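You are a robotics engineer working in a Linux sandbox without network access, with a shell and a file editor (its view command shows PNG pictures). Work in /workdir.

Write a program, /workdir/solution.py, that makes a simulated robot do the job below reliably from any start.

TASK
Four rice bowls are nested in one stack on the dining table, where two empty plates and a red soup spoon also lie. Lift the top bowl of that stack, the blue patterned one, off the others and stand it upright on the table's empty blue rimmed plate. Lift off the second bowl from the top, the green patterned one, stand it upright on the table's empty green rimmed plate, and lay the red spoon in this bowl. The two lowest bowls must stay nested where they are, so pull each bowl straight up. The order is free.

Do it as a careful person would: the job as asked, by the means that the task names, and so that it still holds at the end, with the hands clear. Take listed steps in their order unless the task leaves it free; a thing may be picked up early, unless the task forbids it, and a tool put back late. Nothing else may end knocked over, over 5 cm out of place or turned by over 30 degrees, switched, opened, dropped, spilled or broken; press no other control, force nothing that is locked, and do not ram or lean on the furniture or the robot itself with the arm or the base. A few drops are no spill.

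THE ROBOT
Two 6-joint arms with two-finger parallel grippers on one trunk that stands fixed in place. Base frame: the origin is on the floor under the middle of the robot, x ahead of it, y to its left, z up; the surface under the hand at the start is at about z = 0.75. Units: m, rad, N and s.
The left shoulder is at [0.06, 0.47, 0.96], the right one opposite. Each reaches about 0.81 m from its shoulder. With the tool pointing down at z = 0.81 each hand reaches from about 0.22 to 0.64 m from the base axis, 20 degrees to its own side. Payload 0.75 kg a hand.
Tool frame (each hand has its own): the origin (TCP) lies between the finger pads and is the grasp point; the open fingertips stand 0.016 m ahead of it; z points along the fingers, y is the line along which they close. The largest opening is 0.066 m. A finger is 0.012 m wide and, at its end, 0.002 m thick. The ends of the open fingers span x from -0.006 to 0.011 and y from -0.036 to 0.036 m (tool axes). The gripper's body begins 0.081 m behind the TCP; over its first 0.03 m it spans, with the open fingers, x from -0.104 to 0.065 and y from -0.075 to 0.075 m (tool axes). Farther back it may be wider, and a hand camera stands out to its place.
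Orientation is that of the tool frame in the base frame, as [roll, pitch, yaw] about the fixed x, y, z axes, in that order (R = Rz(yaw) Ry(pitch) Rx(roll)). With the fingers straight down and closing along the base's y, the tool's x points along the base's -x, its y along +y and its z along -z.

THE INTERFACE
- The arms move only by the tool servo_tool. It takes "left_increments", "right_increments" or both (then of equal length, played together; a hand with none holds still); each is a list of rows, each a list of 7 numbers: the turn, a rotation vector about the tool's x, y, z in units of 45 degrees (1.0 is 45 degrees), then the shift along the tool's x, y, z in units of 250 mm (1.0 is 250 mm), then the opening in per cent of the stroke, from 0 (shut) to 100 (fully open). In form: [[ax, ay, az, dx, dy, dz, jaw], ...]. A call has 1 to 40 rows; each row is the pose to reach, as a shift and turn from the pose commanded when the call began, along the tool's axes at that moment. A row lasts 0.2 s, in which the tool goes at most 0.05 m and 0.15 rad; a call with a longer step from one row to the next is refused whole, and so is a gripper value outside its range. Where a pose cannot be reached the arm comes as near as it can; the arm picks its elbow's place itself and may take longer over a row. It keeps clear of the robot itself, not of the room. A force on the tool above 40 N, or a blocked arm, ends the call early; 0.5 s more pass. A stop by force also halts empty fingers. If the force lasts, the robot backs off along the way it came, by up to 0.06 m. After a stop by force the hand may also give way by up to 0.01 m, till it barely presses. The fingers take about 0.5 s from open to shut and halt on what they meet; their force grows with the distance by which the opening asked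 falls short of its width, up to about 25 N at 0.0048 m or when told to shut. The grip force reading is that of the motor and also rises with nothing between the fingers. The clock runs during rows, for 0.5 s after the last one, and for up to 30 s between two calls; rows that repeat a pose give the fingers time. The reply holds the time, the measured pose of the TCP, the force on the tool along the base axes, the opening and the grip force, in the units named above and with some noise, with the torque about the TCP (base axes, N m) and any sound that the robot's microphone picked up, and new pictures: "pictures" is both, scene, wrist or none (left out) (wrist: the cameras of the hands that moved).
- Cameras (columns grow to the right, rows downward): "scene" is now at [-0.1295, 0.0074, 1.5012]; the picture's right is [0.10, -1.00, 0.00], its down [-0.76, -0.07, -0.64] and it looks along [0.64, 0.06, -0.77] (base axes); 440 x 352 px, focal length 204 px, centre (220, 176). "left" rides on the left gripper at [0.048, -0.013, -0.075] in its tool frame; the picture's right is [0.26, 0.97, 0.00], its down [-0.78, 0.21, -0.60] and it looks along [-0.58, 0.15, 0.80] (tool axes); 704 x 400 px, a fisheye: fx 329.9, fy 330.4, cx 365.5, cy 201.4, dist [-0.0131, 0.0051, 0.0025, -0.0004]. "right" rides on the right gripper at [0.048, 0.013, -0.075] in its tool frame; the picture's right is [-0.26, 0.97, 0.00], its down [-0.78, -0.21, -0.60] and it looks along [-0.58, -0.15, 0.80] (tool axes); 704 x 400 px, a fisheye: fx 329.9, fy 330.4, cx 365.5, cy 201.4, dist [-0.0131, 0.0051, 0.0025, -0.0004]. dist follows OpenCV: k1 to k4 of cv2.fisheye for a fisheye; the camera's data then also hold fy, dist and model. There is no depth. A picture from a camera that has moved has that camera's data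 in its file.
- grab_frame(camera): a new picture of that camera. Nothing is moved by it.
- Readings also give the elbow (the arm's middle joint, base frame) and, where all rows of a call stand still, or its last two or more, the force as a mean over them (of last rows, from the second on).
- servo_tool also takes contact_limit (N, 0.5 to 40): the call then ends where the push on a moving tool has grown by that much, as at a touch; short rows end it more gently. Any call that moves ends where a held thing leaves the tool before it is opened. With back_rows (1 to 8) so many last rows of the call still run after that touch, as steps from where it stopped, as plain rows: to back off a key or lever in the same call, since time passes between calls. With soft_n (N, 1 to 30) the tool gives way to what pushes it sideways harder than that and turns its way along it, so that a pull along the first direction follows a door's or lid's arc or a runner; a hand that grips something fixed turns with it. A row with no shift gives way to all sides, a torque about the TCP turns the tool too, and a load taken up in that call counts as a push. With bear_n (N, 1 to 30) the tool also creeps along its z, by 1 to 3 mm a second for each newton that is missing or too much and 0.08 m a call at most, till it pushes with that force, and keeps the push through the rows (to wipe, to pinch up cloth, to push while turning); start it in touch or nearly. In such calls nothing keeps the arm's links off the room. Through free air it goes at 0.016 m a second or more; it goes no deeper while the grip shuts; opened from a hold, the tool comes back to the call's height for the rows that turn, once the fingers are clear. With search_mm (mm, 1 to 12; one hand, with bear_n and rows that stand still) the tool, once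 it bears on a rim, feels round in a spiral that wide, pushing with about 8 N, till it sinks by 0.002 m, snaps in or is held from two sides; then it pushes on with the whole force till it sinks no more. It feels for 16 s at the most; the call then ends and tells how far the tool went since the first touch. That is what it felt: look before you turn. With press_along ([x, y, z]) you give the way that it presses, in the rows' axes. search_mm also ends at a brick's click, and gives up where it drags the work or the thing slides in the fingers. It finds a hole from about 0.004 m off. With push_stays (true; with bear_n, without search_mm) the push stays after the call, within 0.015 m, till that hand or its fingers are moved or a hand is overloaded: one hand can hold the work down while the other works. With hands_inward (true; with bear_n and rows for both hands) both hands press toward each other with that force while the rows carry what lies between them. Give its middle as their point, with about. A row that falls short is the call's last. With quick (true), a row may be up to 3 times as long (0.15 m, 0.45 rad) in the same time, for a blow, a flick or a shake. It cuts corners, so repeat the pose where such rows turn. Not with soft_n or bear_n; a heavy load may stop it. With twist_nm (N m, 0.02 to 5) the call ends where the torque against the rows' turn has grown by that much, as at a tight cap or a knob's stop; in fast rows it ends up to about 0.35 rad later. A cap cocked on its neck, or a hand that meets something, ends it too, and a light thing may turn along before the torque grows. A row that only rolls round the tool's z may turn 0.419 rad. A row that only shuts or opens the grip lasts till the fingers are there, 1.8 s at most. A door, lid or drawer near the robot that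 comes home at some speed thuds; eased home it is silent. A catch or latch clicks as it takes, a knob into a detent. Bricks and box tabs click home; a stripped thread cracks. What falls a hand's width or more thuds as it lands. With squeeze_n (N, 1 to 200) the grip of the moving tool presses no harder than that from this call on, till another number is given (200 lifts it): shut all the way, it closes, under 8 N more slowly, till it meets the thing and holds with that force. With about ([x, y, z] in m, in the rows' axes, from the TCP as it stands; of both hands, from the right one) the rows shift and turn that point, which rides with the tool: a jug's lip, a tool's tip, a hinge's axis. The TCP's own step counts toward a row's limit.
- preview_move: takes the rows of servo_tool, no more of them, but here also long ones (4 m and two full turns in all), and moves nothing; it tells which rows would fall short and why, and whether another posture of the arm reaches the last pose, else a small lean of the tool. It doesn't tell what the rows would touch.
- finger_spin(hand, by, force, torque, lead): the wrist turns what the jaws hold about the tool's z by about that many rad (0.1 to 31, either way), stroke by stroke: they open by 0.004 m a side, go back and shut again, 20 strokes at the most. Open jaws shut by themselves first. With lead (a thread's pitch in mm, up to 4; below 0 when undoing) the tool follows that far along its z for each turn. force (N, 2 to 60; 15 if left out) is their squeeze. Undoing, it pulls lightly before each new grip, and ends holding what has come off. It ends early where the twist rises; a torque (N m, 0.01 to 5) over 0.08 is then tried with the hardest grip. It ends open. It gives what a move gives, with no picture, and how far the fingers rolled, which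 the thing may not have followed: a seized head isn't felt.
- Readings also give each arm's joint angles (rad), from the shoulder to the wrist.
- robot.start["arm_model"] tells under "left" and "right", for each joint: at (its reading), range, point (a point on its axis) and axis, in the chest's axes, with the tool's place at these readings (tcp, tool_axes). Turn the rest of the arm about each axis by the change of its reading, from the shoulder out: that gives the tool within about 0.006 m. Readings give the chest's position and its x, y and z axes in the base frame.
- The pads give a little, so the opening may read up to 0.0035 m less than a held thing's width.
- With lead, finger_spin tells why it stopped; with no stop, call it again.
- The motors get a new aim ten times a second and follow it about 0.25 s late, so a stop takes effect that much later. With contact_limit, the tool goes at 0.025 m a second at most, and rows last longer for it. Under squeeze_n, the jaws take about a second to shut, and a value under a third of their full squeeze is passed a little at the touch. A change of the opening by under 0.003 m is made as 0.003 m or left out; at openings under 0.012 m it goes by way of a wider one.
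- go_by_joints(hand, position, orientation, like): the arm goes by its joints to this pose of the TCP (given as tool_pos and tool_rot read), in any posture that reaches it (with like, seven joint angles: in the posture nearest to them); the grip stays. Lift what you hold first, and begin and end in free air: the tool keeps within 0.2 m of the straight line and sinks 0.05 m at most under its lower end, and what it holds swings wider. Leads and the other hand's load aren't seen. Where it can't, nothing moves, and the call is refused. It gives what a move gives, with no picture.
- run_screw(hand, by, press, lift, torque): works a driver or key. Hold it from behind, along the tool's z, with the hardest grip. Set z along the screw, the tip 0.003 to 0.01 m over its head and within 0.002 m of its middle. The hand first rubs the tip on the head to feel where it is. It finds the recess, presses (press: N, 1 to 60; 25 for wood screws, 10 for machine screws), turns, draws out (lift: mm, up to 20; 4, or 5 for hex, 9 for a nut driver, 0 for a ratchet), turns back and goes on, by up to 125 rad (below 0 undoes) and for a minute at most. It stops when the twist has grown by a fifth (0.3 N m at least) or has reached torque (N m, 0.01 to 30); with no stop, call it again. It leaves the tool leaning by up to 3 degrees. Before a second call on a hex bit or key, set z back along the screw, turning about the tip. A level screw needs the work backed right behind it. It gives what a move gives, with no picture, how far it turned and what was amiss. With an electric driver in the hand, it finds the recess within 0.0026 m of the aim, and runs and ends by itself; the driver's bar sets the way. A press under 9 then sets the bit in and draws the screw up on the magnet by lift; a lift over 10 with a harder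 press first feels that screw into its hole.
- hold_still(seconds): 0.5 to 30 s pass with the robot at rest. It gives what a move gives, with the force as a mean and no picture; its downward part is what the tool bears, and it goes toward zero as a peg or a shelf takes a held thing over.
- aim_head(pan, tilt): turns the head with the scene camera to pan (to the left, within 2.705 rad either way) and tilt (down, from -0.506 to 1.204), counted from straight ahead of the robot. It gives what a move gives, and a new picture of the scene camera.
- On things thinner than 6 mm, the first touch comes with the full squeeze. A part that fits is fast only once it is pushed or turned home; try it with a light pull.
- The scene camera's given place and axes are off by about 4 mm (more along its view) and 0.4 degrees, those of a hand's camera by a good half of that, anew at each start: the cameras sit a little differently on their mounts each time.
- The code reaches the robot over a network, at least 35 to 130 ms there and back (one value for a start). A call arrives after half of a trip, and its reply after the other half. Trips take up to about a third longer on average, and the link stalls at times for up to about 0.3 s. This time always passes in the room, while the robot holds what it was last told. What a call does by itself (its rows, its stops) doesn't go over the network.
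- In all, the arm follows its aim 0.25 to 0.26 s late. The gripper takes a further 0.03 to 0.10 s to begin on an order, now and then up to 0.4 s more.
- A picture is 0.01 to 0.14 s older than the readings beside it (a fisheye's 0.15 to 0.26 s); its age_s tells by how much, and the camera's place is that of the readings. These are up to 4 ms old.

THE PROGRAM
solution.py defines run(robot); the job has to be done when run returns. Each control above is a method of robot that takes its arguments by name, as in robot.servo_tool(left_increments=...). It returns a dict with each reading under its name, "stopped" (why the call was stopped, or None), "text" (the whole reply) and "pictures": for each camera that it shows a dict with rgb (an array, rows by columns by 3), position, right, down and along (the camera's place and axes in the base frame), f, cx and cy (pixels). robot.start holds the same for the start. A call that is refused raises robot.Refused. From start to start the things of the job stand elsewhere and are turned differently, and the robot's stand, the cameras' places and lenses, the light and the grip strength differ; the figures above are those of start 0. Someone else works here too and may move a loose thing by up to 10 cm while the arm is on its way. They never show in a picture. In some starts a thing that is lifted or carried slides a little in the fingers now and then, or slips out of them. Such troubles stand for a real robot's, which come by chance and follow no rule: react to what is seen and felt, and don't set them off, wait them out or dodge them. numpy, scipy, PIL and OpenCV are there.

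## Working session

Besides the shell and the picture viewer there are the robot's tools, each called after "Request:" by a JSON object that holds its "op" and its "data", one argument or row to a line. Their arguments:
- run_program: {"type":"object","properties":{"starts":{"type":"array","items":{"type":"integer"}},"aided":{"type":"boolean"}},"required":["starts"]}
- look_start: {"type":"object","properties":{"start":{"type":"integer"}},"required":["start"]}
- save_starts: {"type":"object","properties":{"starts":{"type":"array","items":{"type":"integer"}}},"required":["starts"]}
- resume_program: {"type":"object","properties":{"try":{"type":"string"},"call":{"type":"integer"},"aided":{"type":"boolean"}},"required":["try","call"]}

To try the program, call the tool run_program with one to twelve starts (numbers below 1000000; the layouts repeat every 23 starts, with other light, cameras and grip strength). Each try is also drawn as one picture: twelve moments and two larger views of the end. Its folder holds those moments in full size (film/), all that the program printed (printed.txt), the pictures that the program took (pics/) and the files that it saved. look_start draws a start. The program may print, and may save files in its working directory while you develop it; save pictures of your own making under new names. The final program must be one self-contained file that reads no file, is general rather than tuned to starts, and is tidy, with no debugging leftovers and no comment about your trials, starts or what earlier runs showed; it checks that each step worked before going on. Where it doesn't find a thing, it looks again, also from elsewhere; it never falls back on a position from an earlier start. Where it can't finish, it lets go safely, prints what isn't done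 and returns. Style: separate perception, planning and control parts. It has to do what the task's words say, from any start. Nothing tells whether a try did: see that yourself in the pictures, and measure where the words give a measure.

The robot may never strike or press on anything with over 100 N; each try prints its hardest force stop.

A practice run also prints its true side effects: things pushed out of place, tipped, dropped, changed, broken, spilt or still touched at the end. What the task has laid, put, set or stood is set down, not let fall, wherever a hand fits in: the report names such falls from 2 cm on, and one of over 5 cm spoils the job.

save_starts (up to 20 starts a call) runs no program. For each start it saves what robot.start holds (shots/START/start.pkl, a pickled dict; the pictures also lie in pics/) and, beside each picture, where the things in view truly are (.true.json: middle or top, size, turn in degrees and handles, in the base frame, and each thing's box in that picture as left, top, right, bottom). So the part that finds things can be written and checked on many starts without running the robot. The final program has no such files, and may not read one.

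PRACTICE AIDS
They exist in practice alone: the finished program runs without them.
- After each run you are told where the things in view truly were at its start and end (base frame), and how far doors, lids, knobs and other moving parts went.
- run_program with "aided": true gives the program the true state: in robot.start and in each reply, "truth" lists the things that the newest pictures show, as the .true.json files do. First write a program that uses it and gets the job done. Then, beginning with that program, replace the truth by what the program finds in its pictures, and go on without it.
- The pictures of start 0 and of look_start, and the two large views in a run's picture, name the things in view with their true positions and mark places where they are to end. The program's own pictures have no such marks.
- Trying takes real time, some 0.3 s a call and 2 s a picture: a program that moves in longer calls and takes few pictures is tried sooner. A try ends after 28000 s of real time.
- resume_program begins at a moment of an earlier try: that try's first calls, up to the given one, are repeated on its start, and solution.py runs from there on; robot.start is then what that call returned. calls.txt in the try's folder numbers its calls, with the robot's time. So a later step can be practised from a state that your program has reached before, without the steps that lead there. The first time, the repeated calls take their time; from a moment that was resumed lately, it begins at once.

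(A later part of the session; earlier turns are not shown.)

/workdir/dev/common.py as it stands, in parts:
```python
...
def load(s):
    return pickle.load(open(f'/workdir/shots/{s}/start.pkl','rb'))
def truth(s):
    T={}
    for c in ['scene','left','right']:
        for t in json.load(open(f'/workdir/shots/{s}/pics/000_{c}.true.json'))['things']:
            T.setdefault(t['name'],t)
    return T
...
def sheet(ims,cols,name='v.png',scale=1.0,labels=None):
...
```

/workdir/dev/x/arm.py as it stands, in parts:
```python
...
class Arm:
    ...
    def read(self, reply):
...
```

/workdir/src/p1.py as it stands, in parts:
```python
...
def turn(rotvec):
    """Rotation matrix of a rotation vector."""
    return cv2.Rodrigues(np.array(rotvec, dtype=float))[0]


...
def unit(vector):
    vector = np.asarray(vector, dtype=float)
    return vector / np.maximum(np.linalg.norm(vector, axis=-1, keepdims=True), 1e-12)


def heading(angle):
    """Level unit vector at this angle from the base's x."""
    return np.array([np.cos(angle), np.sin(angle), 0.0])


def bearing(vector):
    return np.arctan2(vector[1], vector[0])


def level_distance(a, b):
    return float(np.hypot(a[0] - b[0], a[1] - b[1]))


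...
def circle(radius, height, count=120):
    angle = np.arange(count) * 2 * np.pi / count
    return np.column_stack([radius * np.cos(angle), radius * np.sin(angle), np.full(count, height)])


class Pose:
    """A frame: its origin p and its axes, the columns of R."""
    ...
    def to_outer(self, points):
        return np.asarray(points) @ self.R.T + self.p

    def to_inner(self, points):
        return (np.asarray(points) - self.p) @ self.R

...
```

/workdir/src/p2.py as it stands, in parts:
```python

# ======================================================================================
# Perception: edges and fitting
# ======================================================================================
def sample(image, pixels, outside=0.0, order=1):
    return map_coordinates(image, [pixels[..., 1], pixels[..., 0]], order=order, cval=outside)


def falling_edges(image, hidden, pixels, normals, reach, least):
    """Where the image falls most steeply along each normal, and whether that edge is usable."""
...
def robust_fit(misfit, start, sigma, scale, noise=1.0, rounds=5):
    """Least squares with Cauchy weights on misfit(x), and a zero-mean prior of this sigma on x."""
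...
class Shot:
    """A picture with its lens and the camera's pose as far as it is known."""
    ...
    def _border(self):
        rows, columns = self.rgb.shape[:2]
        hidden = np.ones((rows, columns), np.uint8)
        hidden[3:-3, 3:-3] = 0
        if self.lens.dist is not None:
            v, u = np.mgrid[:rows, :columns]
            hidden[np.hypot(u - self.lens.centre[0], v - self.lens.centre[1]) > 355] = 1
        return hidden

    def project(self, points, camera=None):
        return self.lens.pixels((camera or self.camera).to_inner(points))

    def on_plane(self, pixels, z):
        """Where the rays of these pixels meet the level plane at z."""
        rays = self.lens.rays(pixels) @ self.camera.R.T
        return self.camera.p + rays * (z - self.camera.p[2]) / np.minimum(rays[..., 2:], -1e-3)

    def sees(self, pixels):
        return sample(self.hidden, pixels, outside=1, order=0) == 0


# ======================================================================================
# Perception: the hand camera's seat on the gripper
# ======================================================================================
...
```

Request:
{"op": "run_program", "data": {
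  "starts": [0],
  "aided": true
}}

```text
start 0: the program ran to its end; ended at 105 s after 94 calls; force stops 0; side effects: none; picture: runs/012_start0/film.png
truly, at the start (base frame, m): blue flower rice bowl middle [0.42, 0.01, 0.81], turned 90.0 degrees; blue rimmed side plate middle [0.415, -0.155, 0.761], turned 90.0 degrees; green flower rice bowl middle [0.42, 0.01, 0.789], turned 90.0 degrees; green rimmed side plate middle [0.415, 0.18, 0.761], turned 90.0 degrees; melamine soup spoon middle [0.571, 0.14, 0.763], turned -90.0 degrees; red blessing rice bowl middle [0.42, 0.01, 0.8], turned 90.0 degrees; brown blessing rice bowl middle [0.42, 0.01, 0.779], turned 90.0 degrees; china soup spoon middle [0.428, -0.26, 0.763], turned -180.0 degrees; gas can lock lever middle [0.607, -0.082, 0.803], slid to 0.0 (shut 0.0, open 0.025); cassette stove knob middle [0.609, -0.14, 0.79], turned to 0.0 degrees (shut 0.0, open 160.0); red lacquer chopstick middle [0.47, 0.296, 0.753], turned -180.0 degrees; red lacquer chopstick middle [0.47, 0.31, 0.753], turned -180.0 degrees; green sauce dish middle [0.55, -0.29, 0.76], turned 90.0 degrees; clay hot pot middle [0.75, 0.02, 0.89], turned -180.0 degrees
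truly, at the end (base frame, m): blue flower rice bowl middle [0.426, 0.012, 0.81], turned 105.0 degrees; blue rimmed side plate middle [0.415, -0.155, 0.761], turned 90.0 degrees; green flower rice bowl middle [0.426, 0.012, 0.789], turned 105.0 degrees; green rimmed side plate middle [0.415, 0.18, 0.761], turned 90.0 degrees; red blessing rice bowl middle [0.426, 0.012, 0.8], turned 105.0 degrees; brown blessing rice bowl middle [0.426, 0.012, 0.779], turned 105.0 degrees; red lacquer chopstick middle [0.47, 0.296, 0.753], turned -180.0 degrees; gas can lock lever middle [0.607, -0.082, 0.803], slid to 0.0 (shut 0.0, open 0.025); red lacquer chopstick middle [0.47, 0.31, 0.753], turned -180.0 degrees; cassette stove knob middle [0.609, -0.14, 0.79], turned to 0.0 degrees (shut 0.0, open 160.0); china soup spoon middle [0.428, -0.26, 0.763], turned -180.0 degrees; bamboo chopstick middle [0.47, -0.49, 0.753], turned -180.0 degrees; clay hot pot middle [0.75, 0.02, 0.89], turned -180.0 degrees; bamboo chopstick middle [0.47, -0.504, 0.753], turned -180.0 degrees; green sauce dish middle [0.55, -0.29, 0.76], turned 90.0 degrees; cassette stove middle [0.75, -0.02, 0.802], turned -90.0 degrees
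truly, parts that move: gas can lock lever slides from 0 (shut) to 25 (open) mm: 0 at the start, 0 to 0 on the way, 0 at the end; cassette stove knob turns from 0 (shut) to 160 (open) degrees: 0 at the start, 0 to 0 on the way, 0 at the end
0.26 -0.0025
  at [-0.5  0.1 -1. ] open 40.0  [0.42, 0.01, 0.81] 0 [0.42, 0.01, 0.779] 90.0
  shut [ 0.5 -0.1 -2.1] open 5.7  [0.42, 0.01, 0.81] 0 [0.42, 0.01, 0.779] 89.0
  up [-1.1  1.7 -4.3] open 5.2  [0.417, 0.015, 0.834] 5 [0.42, 0.011, 0.779] 90.0
0.35 -0.0025
  at [ 0.5  0.7 -0. ] open 40.0  [0.42, 0.01, 0.81] 0 [0.42, 0.01, 0.779] 90.0
  shut [ 1.4 -0.9  0.2] open 4.7  [0.422, 0.01, 0.811] 3 [0.422, 0.01, 0.779] 93.0
  up [ 0.3  0.  -2.6] open 4.7  [0.421, 0.012, 0.838] 3 [0.422, 0.009, 0.779] 94.0
0.42 -0.0025
  at [-0.2  0.6 -1.9] open 39.5  [0.422, 0.009, 0.81] 0 [0.422, 0.009, 0.779] 94.0
  shut [-0.2  0.5 -2.2] open 2.9  [0.426, 0.013, 0.813] 6 [0.426, 0.013, 0.78] 103.0
  up [-0.7  0.4 -4.3] open 2.9  [0.426, 0.014, 0.84] 6 [0.426, 0.011, 0.779] 102.0
0.35 -0.001
  at [-0.8 -0.1 -0.9] open 39.8  [0.426, 0.011, 0.81] 0 [0.426, 0.011, 0.779] 102.0
  shut [-0.9 -0.6 -2.2] open 2.9  [0.425, 0.014, 0.811] 3 [0.426, 0.013, 0.779] 104.0
  up [-2.5  0.3 -4.6] open 2.6  [0.424, 0.016, 0.836] 1 [0.426, 0.012, 0.779] 105.0
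0.35 0.012
  at [-1.   1.9 -2.6] open 39.8  [0.426, 0.012, 0.81] 1 [0.426, 0.012, 0.779] 105.0
  shut [-1.4  1.2 -3.1] open 3.1  [0.418, 0.022, 0.814] 12 [0.422, 0.017, 0.783] 105.0
  up [ 0.3 -2.1 -0.9] open 2.6  [0.418, 0.022, 0.835] 0 [0.426, 0.013, 0.779] 106.0
  end  open 40.0  [0.426, 0.012, 0.81] 1 [0.426, 0.012, 0.779] 105.0
```

```bash
cd /workdir/dev; cat > a9.py <<'E'
from common import *
ims=[cv2.imread(f'../runs/003_start0/pics/00{i}_right.png')[...,::-1] for i in (3,5,6,7)]
sheet(ims,2,scale=.9,labels=[3,5,6,7])
for i in (3,5,6,7):
    j=json.load(open(f'../runs/003_start0/pics/00{i}_right.json')); print(i,j['position'],j['along'])
E
python3 a9.py
```

```text
3 [0.2636, 0.0251, 0.9388] [0.5864, -0.1399, -0.7979]
5 [0.24, 0.0188, 0.8215] [0.8844, -0.168, -0.4354]
6 [0.2432, 0.0248, 0.821] [0.9776, -0.1552, -0.1417]
7 [0.2596, 0.0228, 1.0368] [0.5843, -0.1449, -0.7985]
```

View /workdir/dev/v.png

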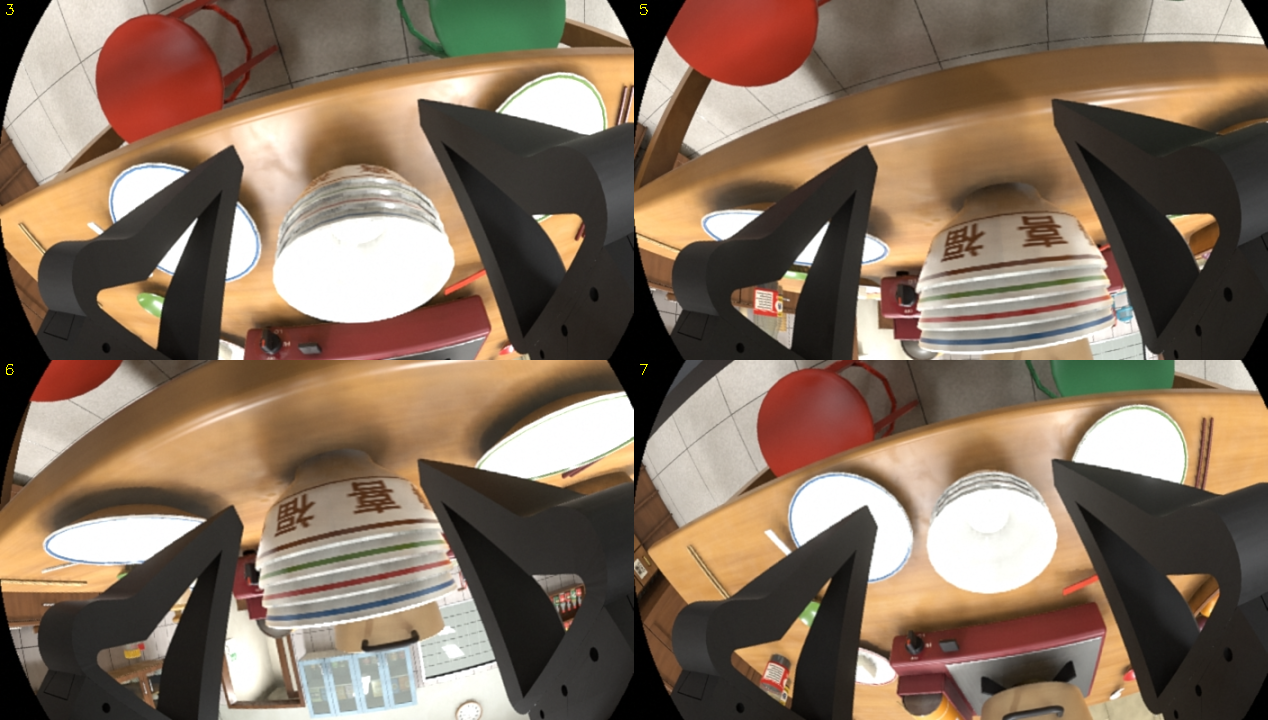

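```bash
cd /workdir; python3 - <<'E'
s=open('src/p2.py').read()
i=s.index('# ======================================================================================\n# Perception: round things')
s=s[:i].rstrip()+'\n'
s=s.replace('''            hidden[np.hypot(u - self.lens.centre[0], v - self.lens.centre[1]) > 355] = 1
        return hidden
''','''            hidden[np.hypot(u - self.lens.centre[0], v - self.lens.centre[1]) > 355] = 1
        return hidden

    def hide_robot(self):
        """Leaves out the black parts of the picture: fingers, hands and arms."""
        black = (self.rgb.max(axis=2) < 75).astype(np.uint8)
        black = cv2.morphologyEx(black, cv2.MORPH_OPEN, np.ones((5, 5)))
        margin = 3 if self.lens.dist is None else 7
        self.hidden |= cv2.dilate(black, np.ones((margin, margin)))
        return self
''')
s=s.replace('''    def sees(self, pixels):
        return sample(self.hidden, pixels, outside=1, order=0) == 0
''','''    def sees(self, pixels):
        return sample(self.hidden, pixels, outside=1, order=0) == 0

    def colours(self, pixels):
        return np.stack([sample(self.rgb[..., i].astype(float), pixels) for i in range(3)], axis=-1)
''')
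open('src/p2.py','w').write(s)
E
cat > src/p3.py <<'E'


# ======================================================================================
# Perception: plates and bowls
# ======================================================================================

class Dish:
    """A plate, a bowl or a stack of bowls: circles about one axis, with the origin at the foot."""

    def __init__(self, foot, rims, body=()):
        self.pose = Pose(foot)
        self.rims, self.body = list(rims), list(body)
        self.doubt = np.array([0.005, 0.005, 0.0002, 0.001, 0.001])  # of x, y, z and both tilts

    @classmethod
    def plate(cls, xy):
        return cls([xy[0], xy[1], TABLE_Z], [(PLATE_RADIUS, PLATE_HEIGHT)])

    @classmethod
    def bowls(cls, xy, count=1, foot_z=TABLE_Z):
        rims = [(BOWL_RADIUS, BOWL_HEIGHT + k * BOWL_PITCH) for k in range(count)]
        return cls([xy[0], xy[1], foot_z], rims, BOWL_BODY)

    @property
    def radius(self):
        return self.rims[-1][0]

    @property
    def top(self):
        return self.pose.to_outer([0.0, 0.0, self.rims[-1][1]])

    @property
    def tilt(self):
        return float(np.arccos(min(self.pose.R[2, 2], 1.0)))

    def at(self, pose):
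        twin = copy.copy(self)
        twin.pose = pose
        return twin

    def recount(self, change):
        """One bowl more or fewer in this stack."""
        self.rims = Dish.bowls((0, 0), len(self.rims) + change).rims

    def covers(self, eye, points, margin, but=None):
        """Whether the lines of sight from the eye through these points pass through the dish."""
        eye, points = self.pose.to_inner(eye), self.pose.to_inner(points)
        rays = points - eye
        covered = np.zeros(len(points), bool)
        for ring in self.rims + self.body:
            if ring != but:
                travel = (ring[1] - eye[2]) / np.minimum(rays[:, 2:], -1e-6)
                covered |= np.linalg.norm(eye[:2] + rays[:, :2] * travel, axis=1) < ring[0] + margin
        return covered

    def outline(self, shot, others):
        """The rim points that stand out against the table, with their pixels and outward normals."""
        parts = []
        for rim in self.rims:
            local = circle(*rim)
            points = self.pose.to_outer(local)
            pixels = shot.project(points)
            along = unit(np.roll(pixels, -1, axis=0) - np.roll(pixels, 1, axis=0))
            normals = np.column_stack([along[:, 1], -along[:, 0]])
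            normals *= np.sign(np.sum(normals * (pixels - pixels.mean(axis=0))))
            free = shot.sees(pixels) & ~self.covers(shot.camera.p, points, 0.0, but=rim)
            for other in others:
                free &= ~other.covers(shot.camera.p, points, 0.003)
            parts.append((local[free], pixels[free], normals[free]))
        return [np.vstack(part) for part in zip(*parts)]


class Sighting:
    """Dishes and camera, moved within their doubts till the outlines fit one picture.

    camera_at maps six numbers of unit doubt to the camera's pose; guesses are shifts to begin
    with for some of the dishes; screens are further dishes, which only hide what is behind them.
    """

    def __init__(self, shot, dishes, camera_at, reaches, guesses=None, screens=()):
        self.dishes = list(dishes)
        shot = copy.copy(shot)
        x, sigma = [np.zeros(7)], [np.ones(6), [0.4]]
        for dish in dishes:
            guess = np.zeros(5)
            guess[:2] = (guesses or {}).get(dish, (0.0, 0.0))
            x.append(guess)
            sigma.append(np.maximum(dish.doubt, np.linalg.norm(guess) * np.array([0.5, 0.5, 0, 0, 0])))
        x, sigma = np.concatenate(x), np.concatenate(sigma)

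        def gaps(x):
            camera = camera_at(x[:6])
            return [np.sum((shot.project(pose.to_outer(local), camera) - edges) * normals, axis=1) + x[6]
                    for pose, (local, edges, normals) in zip(self._poses(x), matches)]

        for reach in reaches:
            shot.camera = camera_at(x[:6])
            placed = [dish.at(pose) for dish, pose in zip(dishes, self._poses(x))]
            matches, expected = [], []
            for dish in placed:
                others = [other for other in placed if other is not dish] + list(screens)
                local, pixels, normals = dish.outline(shot, others)
                edges, found = falling_edges(shot.paleness, shot.hidden, pixels, normals, reach, 4.0)
                matches.append((local[found], edges[found], normals[found]))
                expected.append(len(local))
            x, covariance = robust_fit(lambda x: np.concatenate(gaps(x)), x, sigma,
                                       max(0.6, reach / 5), noise=1.5, rounds=3)
        tolerance = 0.7 if shot.lens.dist is None else 1.4
        self.camera_error, self.camera_doubt = x[:6], covariance[:6, :6]
        self.pose = dict(zip(dishes, self._poses(x)))
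        self.expected = dict(zip(dishes, expected))
        self.support = {dish: int(np.sum(np.abs(gap) < tolerance)) for dish, gap in zip(dishes, gaps(x))}

    def _poses(self, x):
        """Each dish's pose; it tilts about the middle of its top rim."""
        poses = []
        for dish, change in zip(self.dishes, x[7:].reshape(-1, 5)):
            R = turn([change[3], change[4], 0.0]) @ dish.pose.R
            poses.append(Pose(dish.top + change[:3] - R[:, 2] * dish.rims[-1][1], R))
        return poses

    def shows(self, dish):
        return self.support[dish] >= max(24, 0.5 * self.expected[dish])

    def misses(self, dish):
        """Whether the dish should have been seen and was not."""
        return self.expected[dish] >= 24 and not self.shows(dish)


def find_rings(shot, radius, z, count):
    """Middles of the likeliest pale discs of this radius on the level plane at z."""
    cell = 0.003
    xs, ys = (np.arange(low - radius, high + radius, cell) for low, high in WORK_AREA)
    grid = np.stack([*np.meshgrid(xs, ys, indexing="ij"), np.full((len(xs), len(ys)), z)], axis=-1)
    pixels = shot.project(grid)
    pale = cv2.GaussianBlur(sample(shot.paleness, pixels), (0, 0), 1.2)
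    slope = np.stack(np.gradient(pale), axis=-1)
    slope *= (shot.sees(pixels) / (np.linalg.norm(slope, axis=-1) + 4.0))[..., None]
    half = int(radius / cell) + 5
    offsets = np.stack(np.mgrid[-half:half + 1, -half:half + 1], axis=-1) * cell
    ring = np.exp(-0.5 * ((np.linalg.norm(offsets, axis=-1) - radius) / 0.003) ** 2)
    inward = -unit(offsets) * (ring / ring.sum())[..., None]
    score = sum(cv2.filter2D(slope[..., i].astype(float), -1, inward[..., i],
                             borderType=cv2.BORDER_CONSTANT) for i in range(2))
    peaks = (score == cv2.dilate(score, np.ones((13, 13)))) & (score > 0.08)
    for axis, (low, high) in enumerate(WORK_AREA):
        peaks &= (grid[..., axis] > low) & (grid[..., axis] < high)
    return list(grid[peaks][np.argsort(-score[peaks])[:count], :2])


def colour_name(tint):
    """Name of a colour that is given relative to the white china beside it."""
    red, green, blue = tint
    if tint.max() - tint.min() < 0.04:
        return None
    if red >= max(green, blue):
        return "brown" if green - blue > 0.2 * (red - blue) else "red"
    return "blue" if blue > green else "green"


def plate_colour(shot, plate, others):
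    """Colour of the thin band inside a plate's edge, if it is blue or green."""
    radii = np.arange(0.066, 0.0785, 0.0005)
    points = np.stack([plate.pose.to_outer(circle(r, PLATE_HEIGHT - 0.001)) for r in radii], axis=1)
    pixels = shot.project(points)
    free = shot.sees(pixels).all(axis=1)
    for other in others:
        free &= ~other.covers(shot.camera.p, points[:, -1], 0.012)
    if free.sum() < 20:
        return None
    colours = shot.colours(pixels[free])
    band = colours[np.arange(len(colours)), colours[..., 0].argmin(axis=1)]
    tint = np.median(band / np.maximum(colours[:, :4].mean(axis=1), 1.0), axis=0)
    name = colour_name(tint)
    return name if name in ("blue", "green") else None


def band_colours(shot, stack):
    """Colours of the bands under the rims of a stack that is seen from the side, top one first."""
    step, slack = 0.0005, 0.008
    count = len(stack.rims)
    depths = np.arange(BAND_DEPTH - slack, BAND_DEPTH + (count - 1) * BOWL_PITCH + slack + step, step)
    facing = bearing(shot.camera.p - stack.top)
    wall = np.array([heading(facing + angle) for angle in np.linspace(-0.3, 0.3, 21)]) * 0.056
    profile = np.median(shot.colours(shot.project(stack.top + wall - depths[:, None, None] * UP)), axis=1)
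    white = np.percentile(profile[int(slack / step):-int(slack / step)], 60, axis=0)
    tints = gaussian_filter1d(profile / np.maximum(white, 1.0), 1.0, axis=0)
    strength = np.ptp(tints, axis=1)
    strength -= gaussian_filter1d(strength, 0.003 / step)
    comb = np.round(np.arange(count) * BOWL_PITCH / step).astype(int)
    first = max(range(len(depths) - comb[-1]), key=lambda i: strength[i + comb].min())
    return [colour_name(tint) for tint in tints[first + comb]]
E
cat > src/p0.py <<'E'
import copy

import cv2
import numpy as np
from scipy.ndimage import gaussian_filter1d, map_coordinates
from scipy.spatial.transform import Rotation

TABLE_Z = 0.75
WORK_AREA = ((0.24, 0.68), (-0.42, 0.42))
UP = np.array([0.0, 0.0, 1.0])

BOWL_COUNT = 4
BOWL_RADIUS = 0.0567
BOWL_HEIGHT = 0.0567
BOWL_PITCH = 0.0106
BOWL_BODY = ((0.054, 0.046), (0.0505, 0.034), (0.046, 0.022), (0.036, 0.013), (0.024, 0.0))
BAND_DEPTH = 0.005
PLATE_RADIUS = 0.0797
PLATE_HEIGHT = 0.0205
PLATE_FLOOR = 0.0055
FINGER_TIP = 0.016
MAX_OPENING = 0.066
E
cd dev; cat >> common.py <<'E'
def src(*n):
    import __main__
    exec(''.join(open(f'/workdir/src/p{i}.py').read() for i in n),__main__.__dict__)
E
cat > b1.py <<'E'
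from common import *
src(0,1,2,3)
import time
for s in range(40):
    st=load(s); T=truth(s); shot=Shot(st['pictures']['scene']).hide_robot(); t0=time.time()
    out=[]
    for kind,mk,names in (('S',lambda xy:Dish.bowls(xy,4),['blue flower rice bowl']),('P',Dish.plate,['blue rimmed side plate','green rimmed side plate'])):
        d=mk((0,0))
        for xy in find_rings(shot,d.radius,d.top[2],4):
            d=mk(xy); S=Sighting(shot,[d],lambda u:shot.camera,(4,2.5,2))
            e=min(level_distance(S.pose[d].p,T[n]['centre']) for n in names)*1e3
            out.append('%s%s%d/%d'%(kind,'(%.0f)'%e if e<25 else '-',S.support[d],S.expected[d]))
    print(s,' '.join(out),'%.1fs'%(time.time()-t0))
print(np.array([load(s)[a+'_tool_pos'] for s in range(40) for a in('left','right')])[:,2].min())
E
OMP_NUM_THREADS=1 python3 b1.py
```

```text
0 S(5)94/97 S-49/95 S-39/65 S-27/99 P(8)120/120 P(7)120/120 P-42/120 P-31/120 0.1s
1 S(4)95/95 S-13/81 S-52/97 S-38/97 P(4)120/120 P(2)120/120 P-42/120 P-26/120 0.1s
2 S(1)90/97 S-43/98 S-29/95 S-35/97 P(4)115/120 P(2)120/120 P-53/120 P-21/120 0.1s
3 S(5)99/99 S-46/97 S-34/96 S-16/100 P(4)115/120 P(4)118/120 P-49/120 P-43/88 0.1s
4 S(1)97/97 S-38/95 S-13/99 S-26/77 P(3)120/120 P(2)120/120 P-48/120 P-43/120 0.1s
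5 S(11)98/98 S-40/98 S-29/96 S-30/98 P(11)120/120 P(15)116/120 P-36/120 P-49/120 0.1s
6 S(9)97/97 S-42/97 S-38/98 S-37/98 P(11)120/120 P(12)119/120 P-45/120 P-28/120 0.1s
7 S(8)93/97 S-17/99 S-41/95 S-38/95 P(10)120/120 P(9)119/120 P-40/120 P-20/120 0.1s
8 S(5)95/97 S-30/96 S-45/92 S-38/98 P(6)118/120 P(4)108/120 P-53/120 P-31/120 0.1s
9 S(10)97/97 S-44/97 S-29/97 S-38/98 P(9)120/120 P(12)120/120 P-40/120 P-35/120 0.1s
10 S(7)97/97 S-39/97 S-28/98 S-36/98 P(8)120/120 P(9)118/120 P-46/120 P-24/120 0.1s
11 S(5)98/98 S-39/95 S-34/76 S-49/95 P(3)120/120 P(2)113/120 P-82/102 P-54/120 0.1s
12 S(10)95/97 S-37/95 S-19/95 S-23/97 P(14)116/120 P(12)112/112 P-59/120 P-33/120 0.1s
13 S(7)96/96 S-42/96 S-8/99 S-31/97 P(7)119/120 P(4)117/120 P-44/120 P-32/120 0.1s
14 S(14)90/93 S-41/96 S-35/98 S-9/96 P(15)120/120 P(19)117/120 P-39/120 P-26/120 0.1s
15 S(6)83/91 S-39/97 S-37/97 S-30/97 P(6)120/120 P(8)119/120 P-51/110 P-32/120 0.1s
16 S(4)93/97 S-42/97 S-37/97 S-34/82 P(5)120/120 P(5)120/120 P-48/120 P-22/120 0.1s
17 S(12)96/96 S-49/99 S-20/97 S-46/66 P(14)120/120 P(15)108/120 P-45/81 P-47/120 0.1s
18 S(4)95/95 S-30/98 S-42/98 S-35/96 P(4)120/120 P(6)120/120 P-46/120 P-32/120 0.1s
19 S(9)97/97 S-27/99 S-45/96 S-18/94 P(11)120/120 P(12)119/120 P-46/120 P-29/120 0.1s
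20 S-55/97 S(3)95/95 S-40/96 S-25/97 P(5)118/120 P(3)114/120 P-57/97 P-37/120 0.1s
21 S(2)98/98 S-41/98 S-30/95 S-40/92 P(5)120/120 P(5)116/120 P-46/120 P-27/120 0.1s
22 S(7)96/96 S-37/97 S-14/98 S-13/67 P(6)120/120 P(6)120/120 P-55/120 P-70/84 0.1s
23 S(3)81/93 S-36/97 S-14/96 S-30/97 P(3)112/120 P(1)106/120 P-42/120 P-25/120 0.1s
24 S(3)95/95 S-44/99 S-12/97 S-44/97 P(0)120/120 P(2)120/120 P-46/120 P-26/120 0.1s
25 S(8)97/97 S-42/97 S-31/80 S-9/99 P(6)120/120 P(11)120/120 P-46/120 P-27/120 0.1s
26 S(3)95/95 S-36/99 S-26/96 S-36/96 P(2)120/120 P(3)120/120 P-54/120 P-59/68 0.1s
27 S(5)86/87 S-38/95 S-17/95 S-9/94 P(6)111/114 P(5)113/120 P-42/112 P-50/112 0.1s
28 S(5)97/97 S-42/95 S-46/97 S-7/97 P(2)117/120 P(6)119/120 P-46/120 P-21/120 0.1s
29 S(1)98/98 S-42/96 S-51/99 S-20/96 P(3)120/120 P(2)118/120 P-52/120 P-40/120 0.1s
30 S(6)93/97 S-48/99 S-47/97 S-12/95 P(5)120/120 P(6)120/120 P-43/120 P-35/120 0.1s
31 S(8)91/94 S-32/94 S-33/97 S-9/98 P(9)120/120 P(10)119/120 P-43/120 P-47/120 0.1s
32 S(6)97/97 S-40/96 S-17/98 S-36/97 P(4)120/120 P(9)106/120 P-48/120 P-30/120 0.1s
33 S(3)95/95 S-37/77 S-24/73 S-41/98 P(5)120/120 P(4)119/120 P-40/120 P-28/120 0.1s
34 S(7)97/98 S-37/95 S-11/96 S-36/99 P(5)120/120 P(6)111/120 P-52/120 P-62/100 0.1s
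35 S(9)84/92 S-40/98 S-22/96 S-30/84 P(11)107/120 P(12)97/117 P-54/120 P-34/72 0.1s
36 S(9)97/99 S-44/97 S-27/97 S-11/91 P(12)118/120 P(11)110/120 P-55/120 P-41/120 0.1s
37 S(11)84/97 S-38/96 S-10/96 S-35/95 P(11)120/120 P(13)118/120 P-54/120 P-13/120 0.1s
38 S(7)99/99 S-21/97 S-45/96 S-21/97 P(8)119/120 P(6)119/120 P-47/120 P-27/120 0.1s
39 S(9)97/97 S-37/98 S-35/98 S-35/93 P(9)120/120 P(12)120/120 P-41/120 P-17/120 0.1s
0.9909
```

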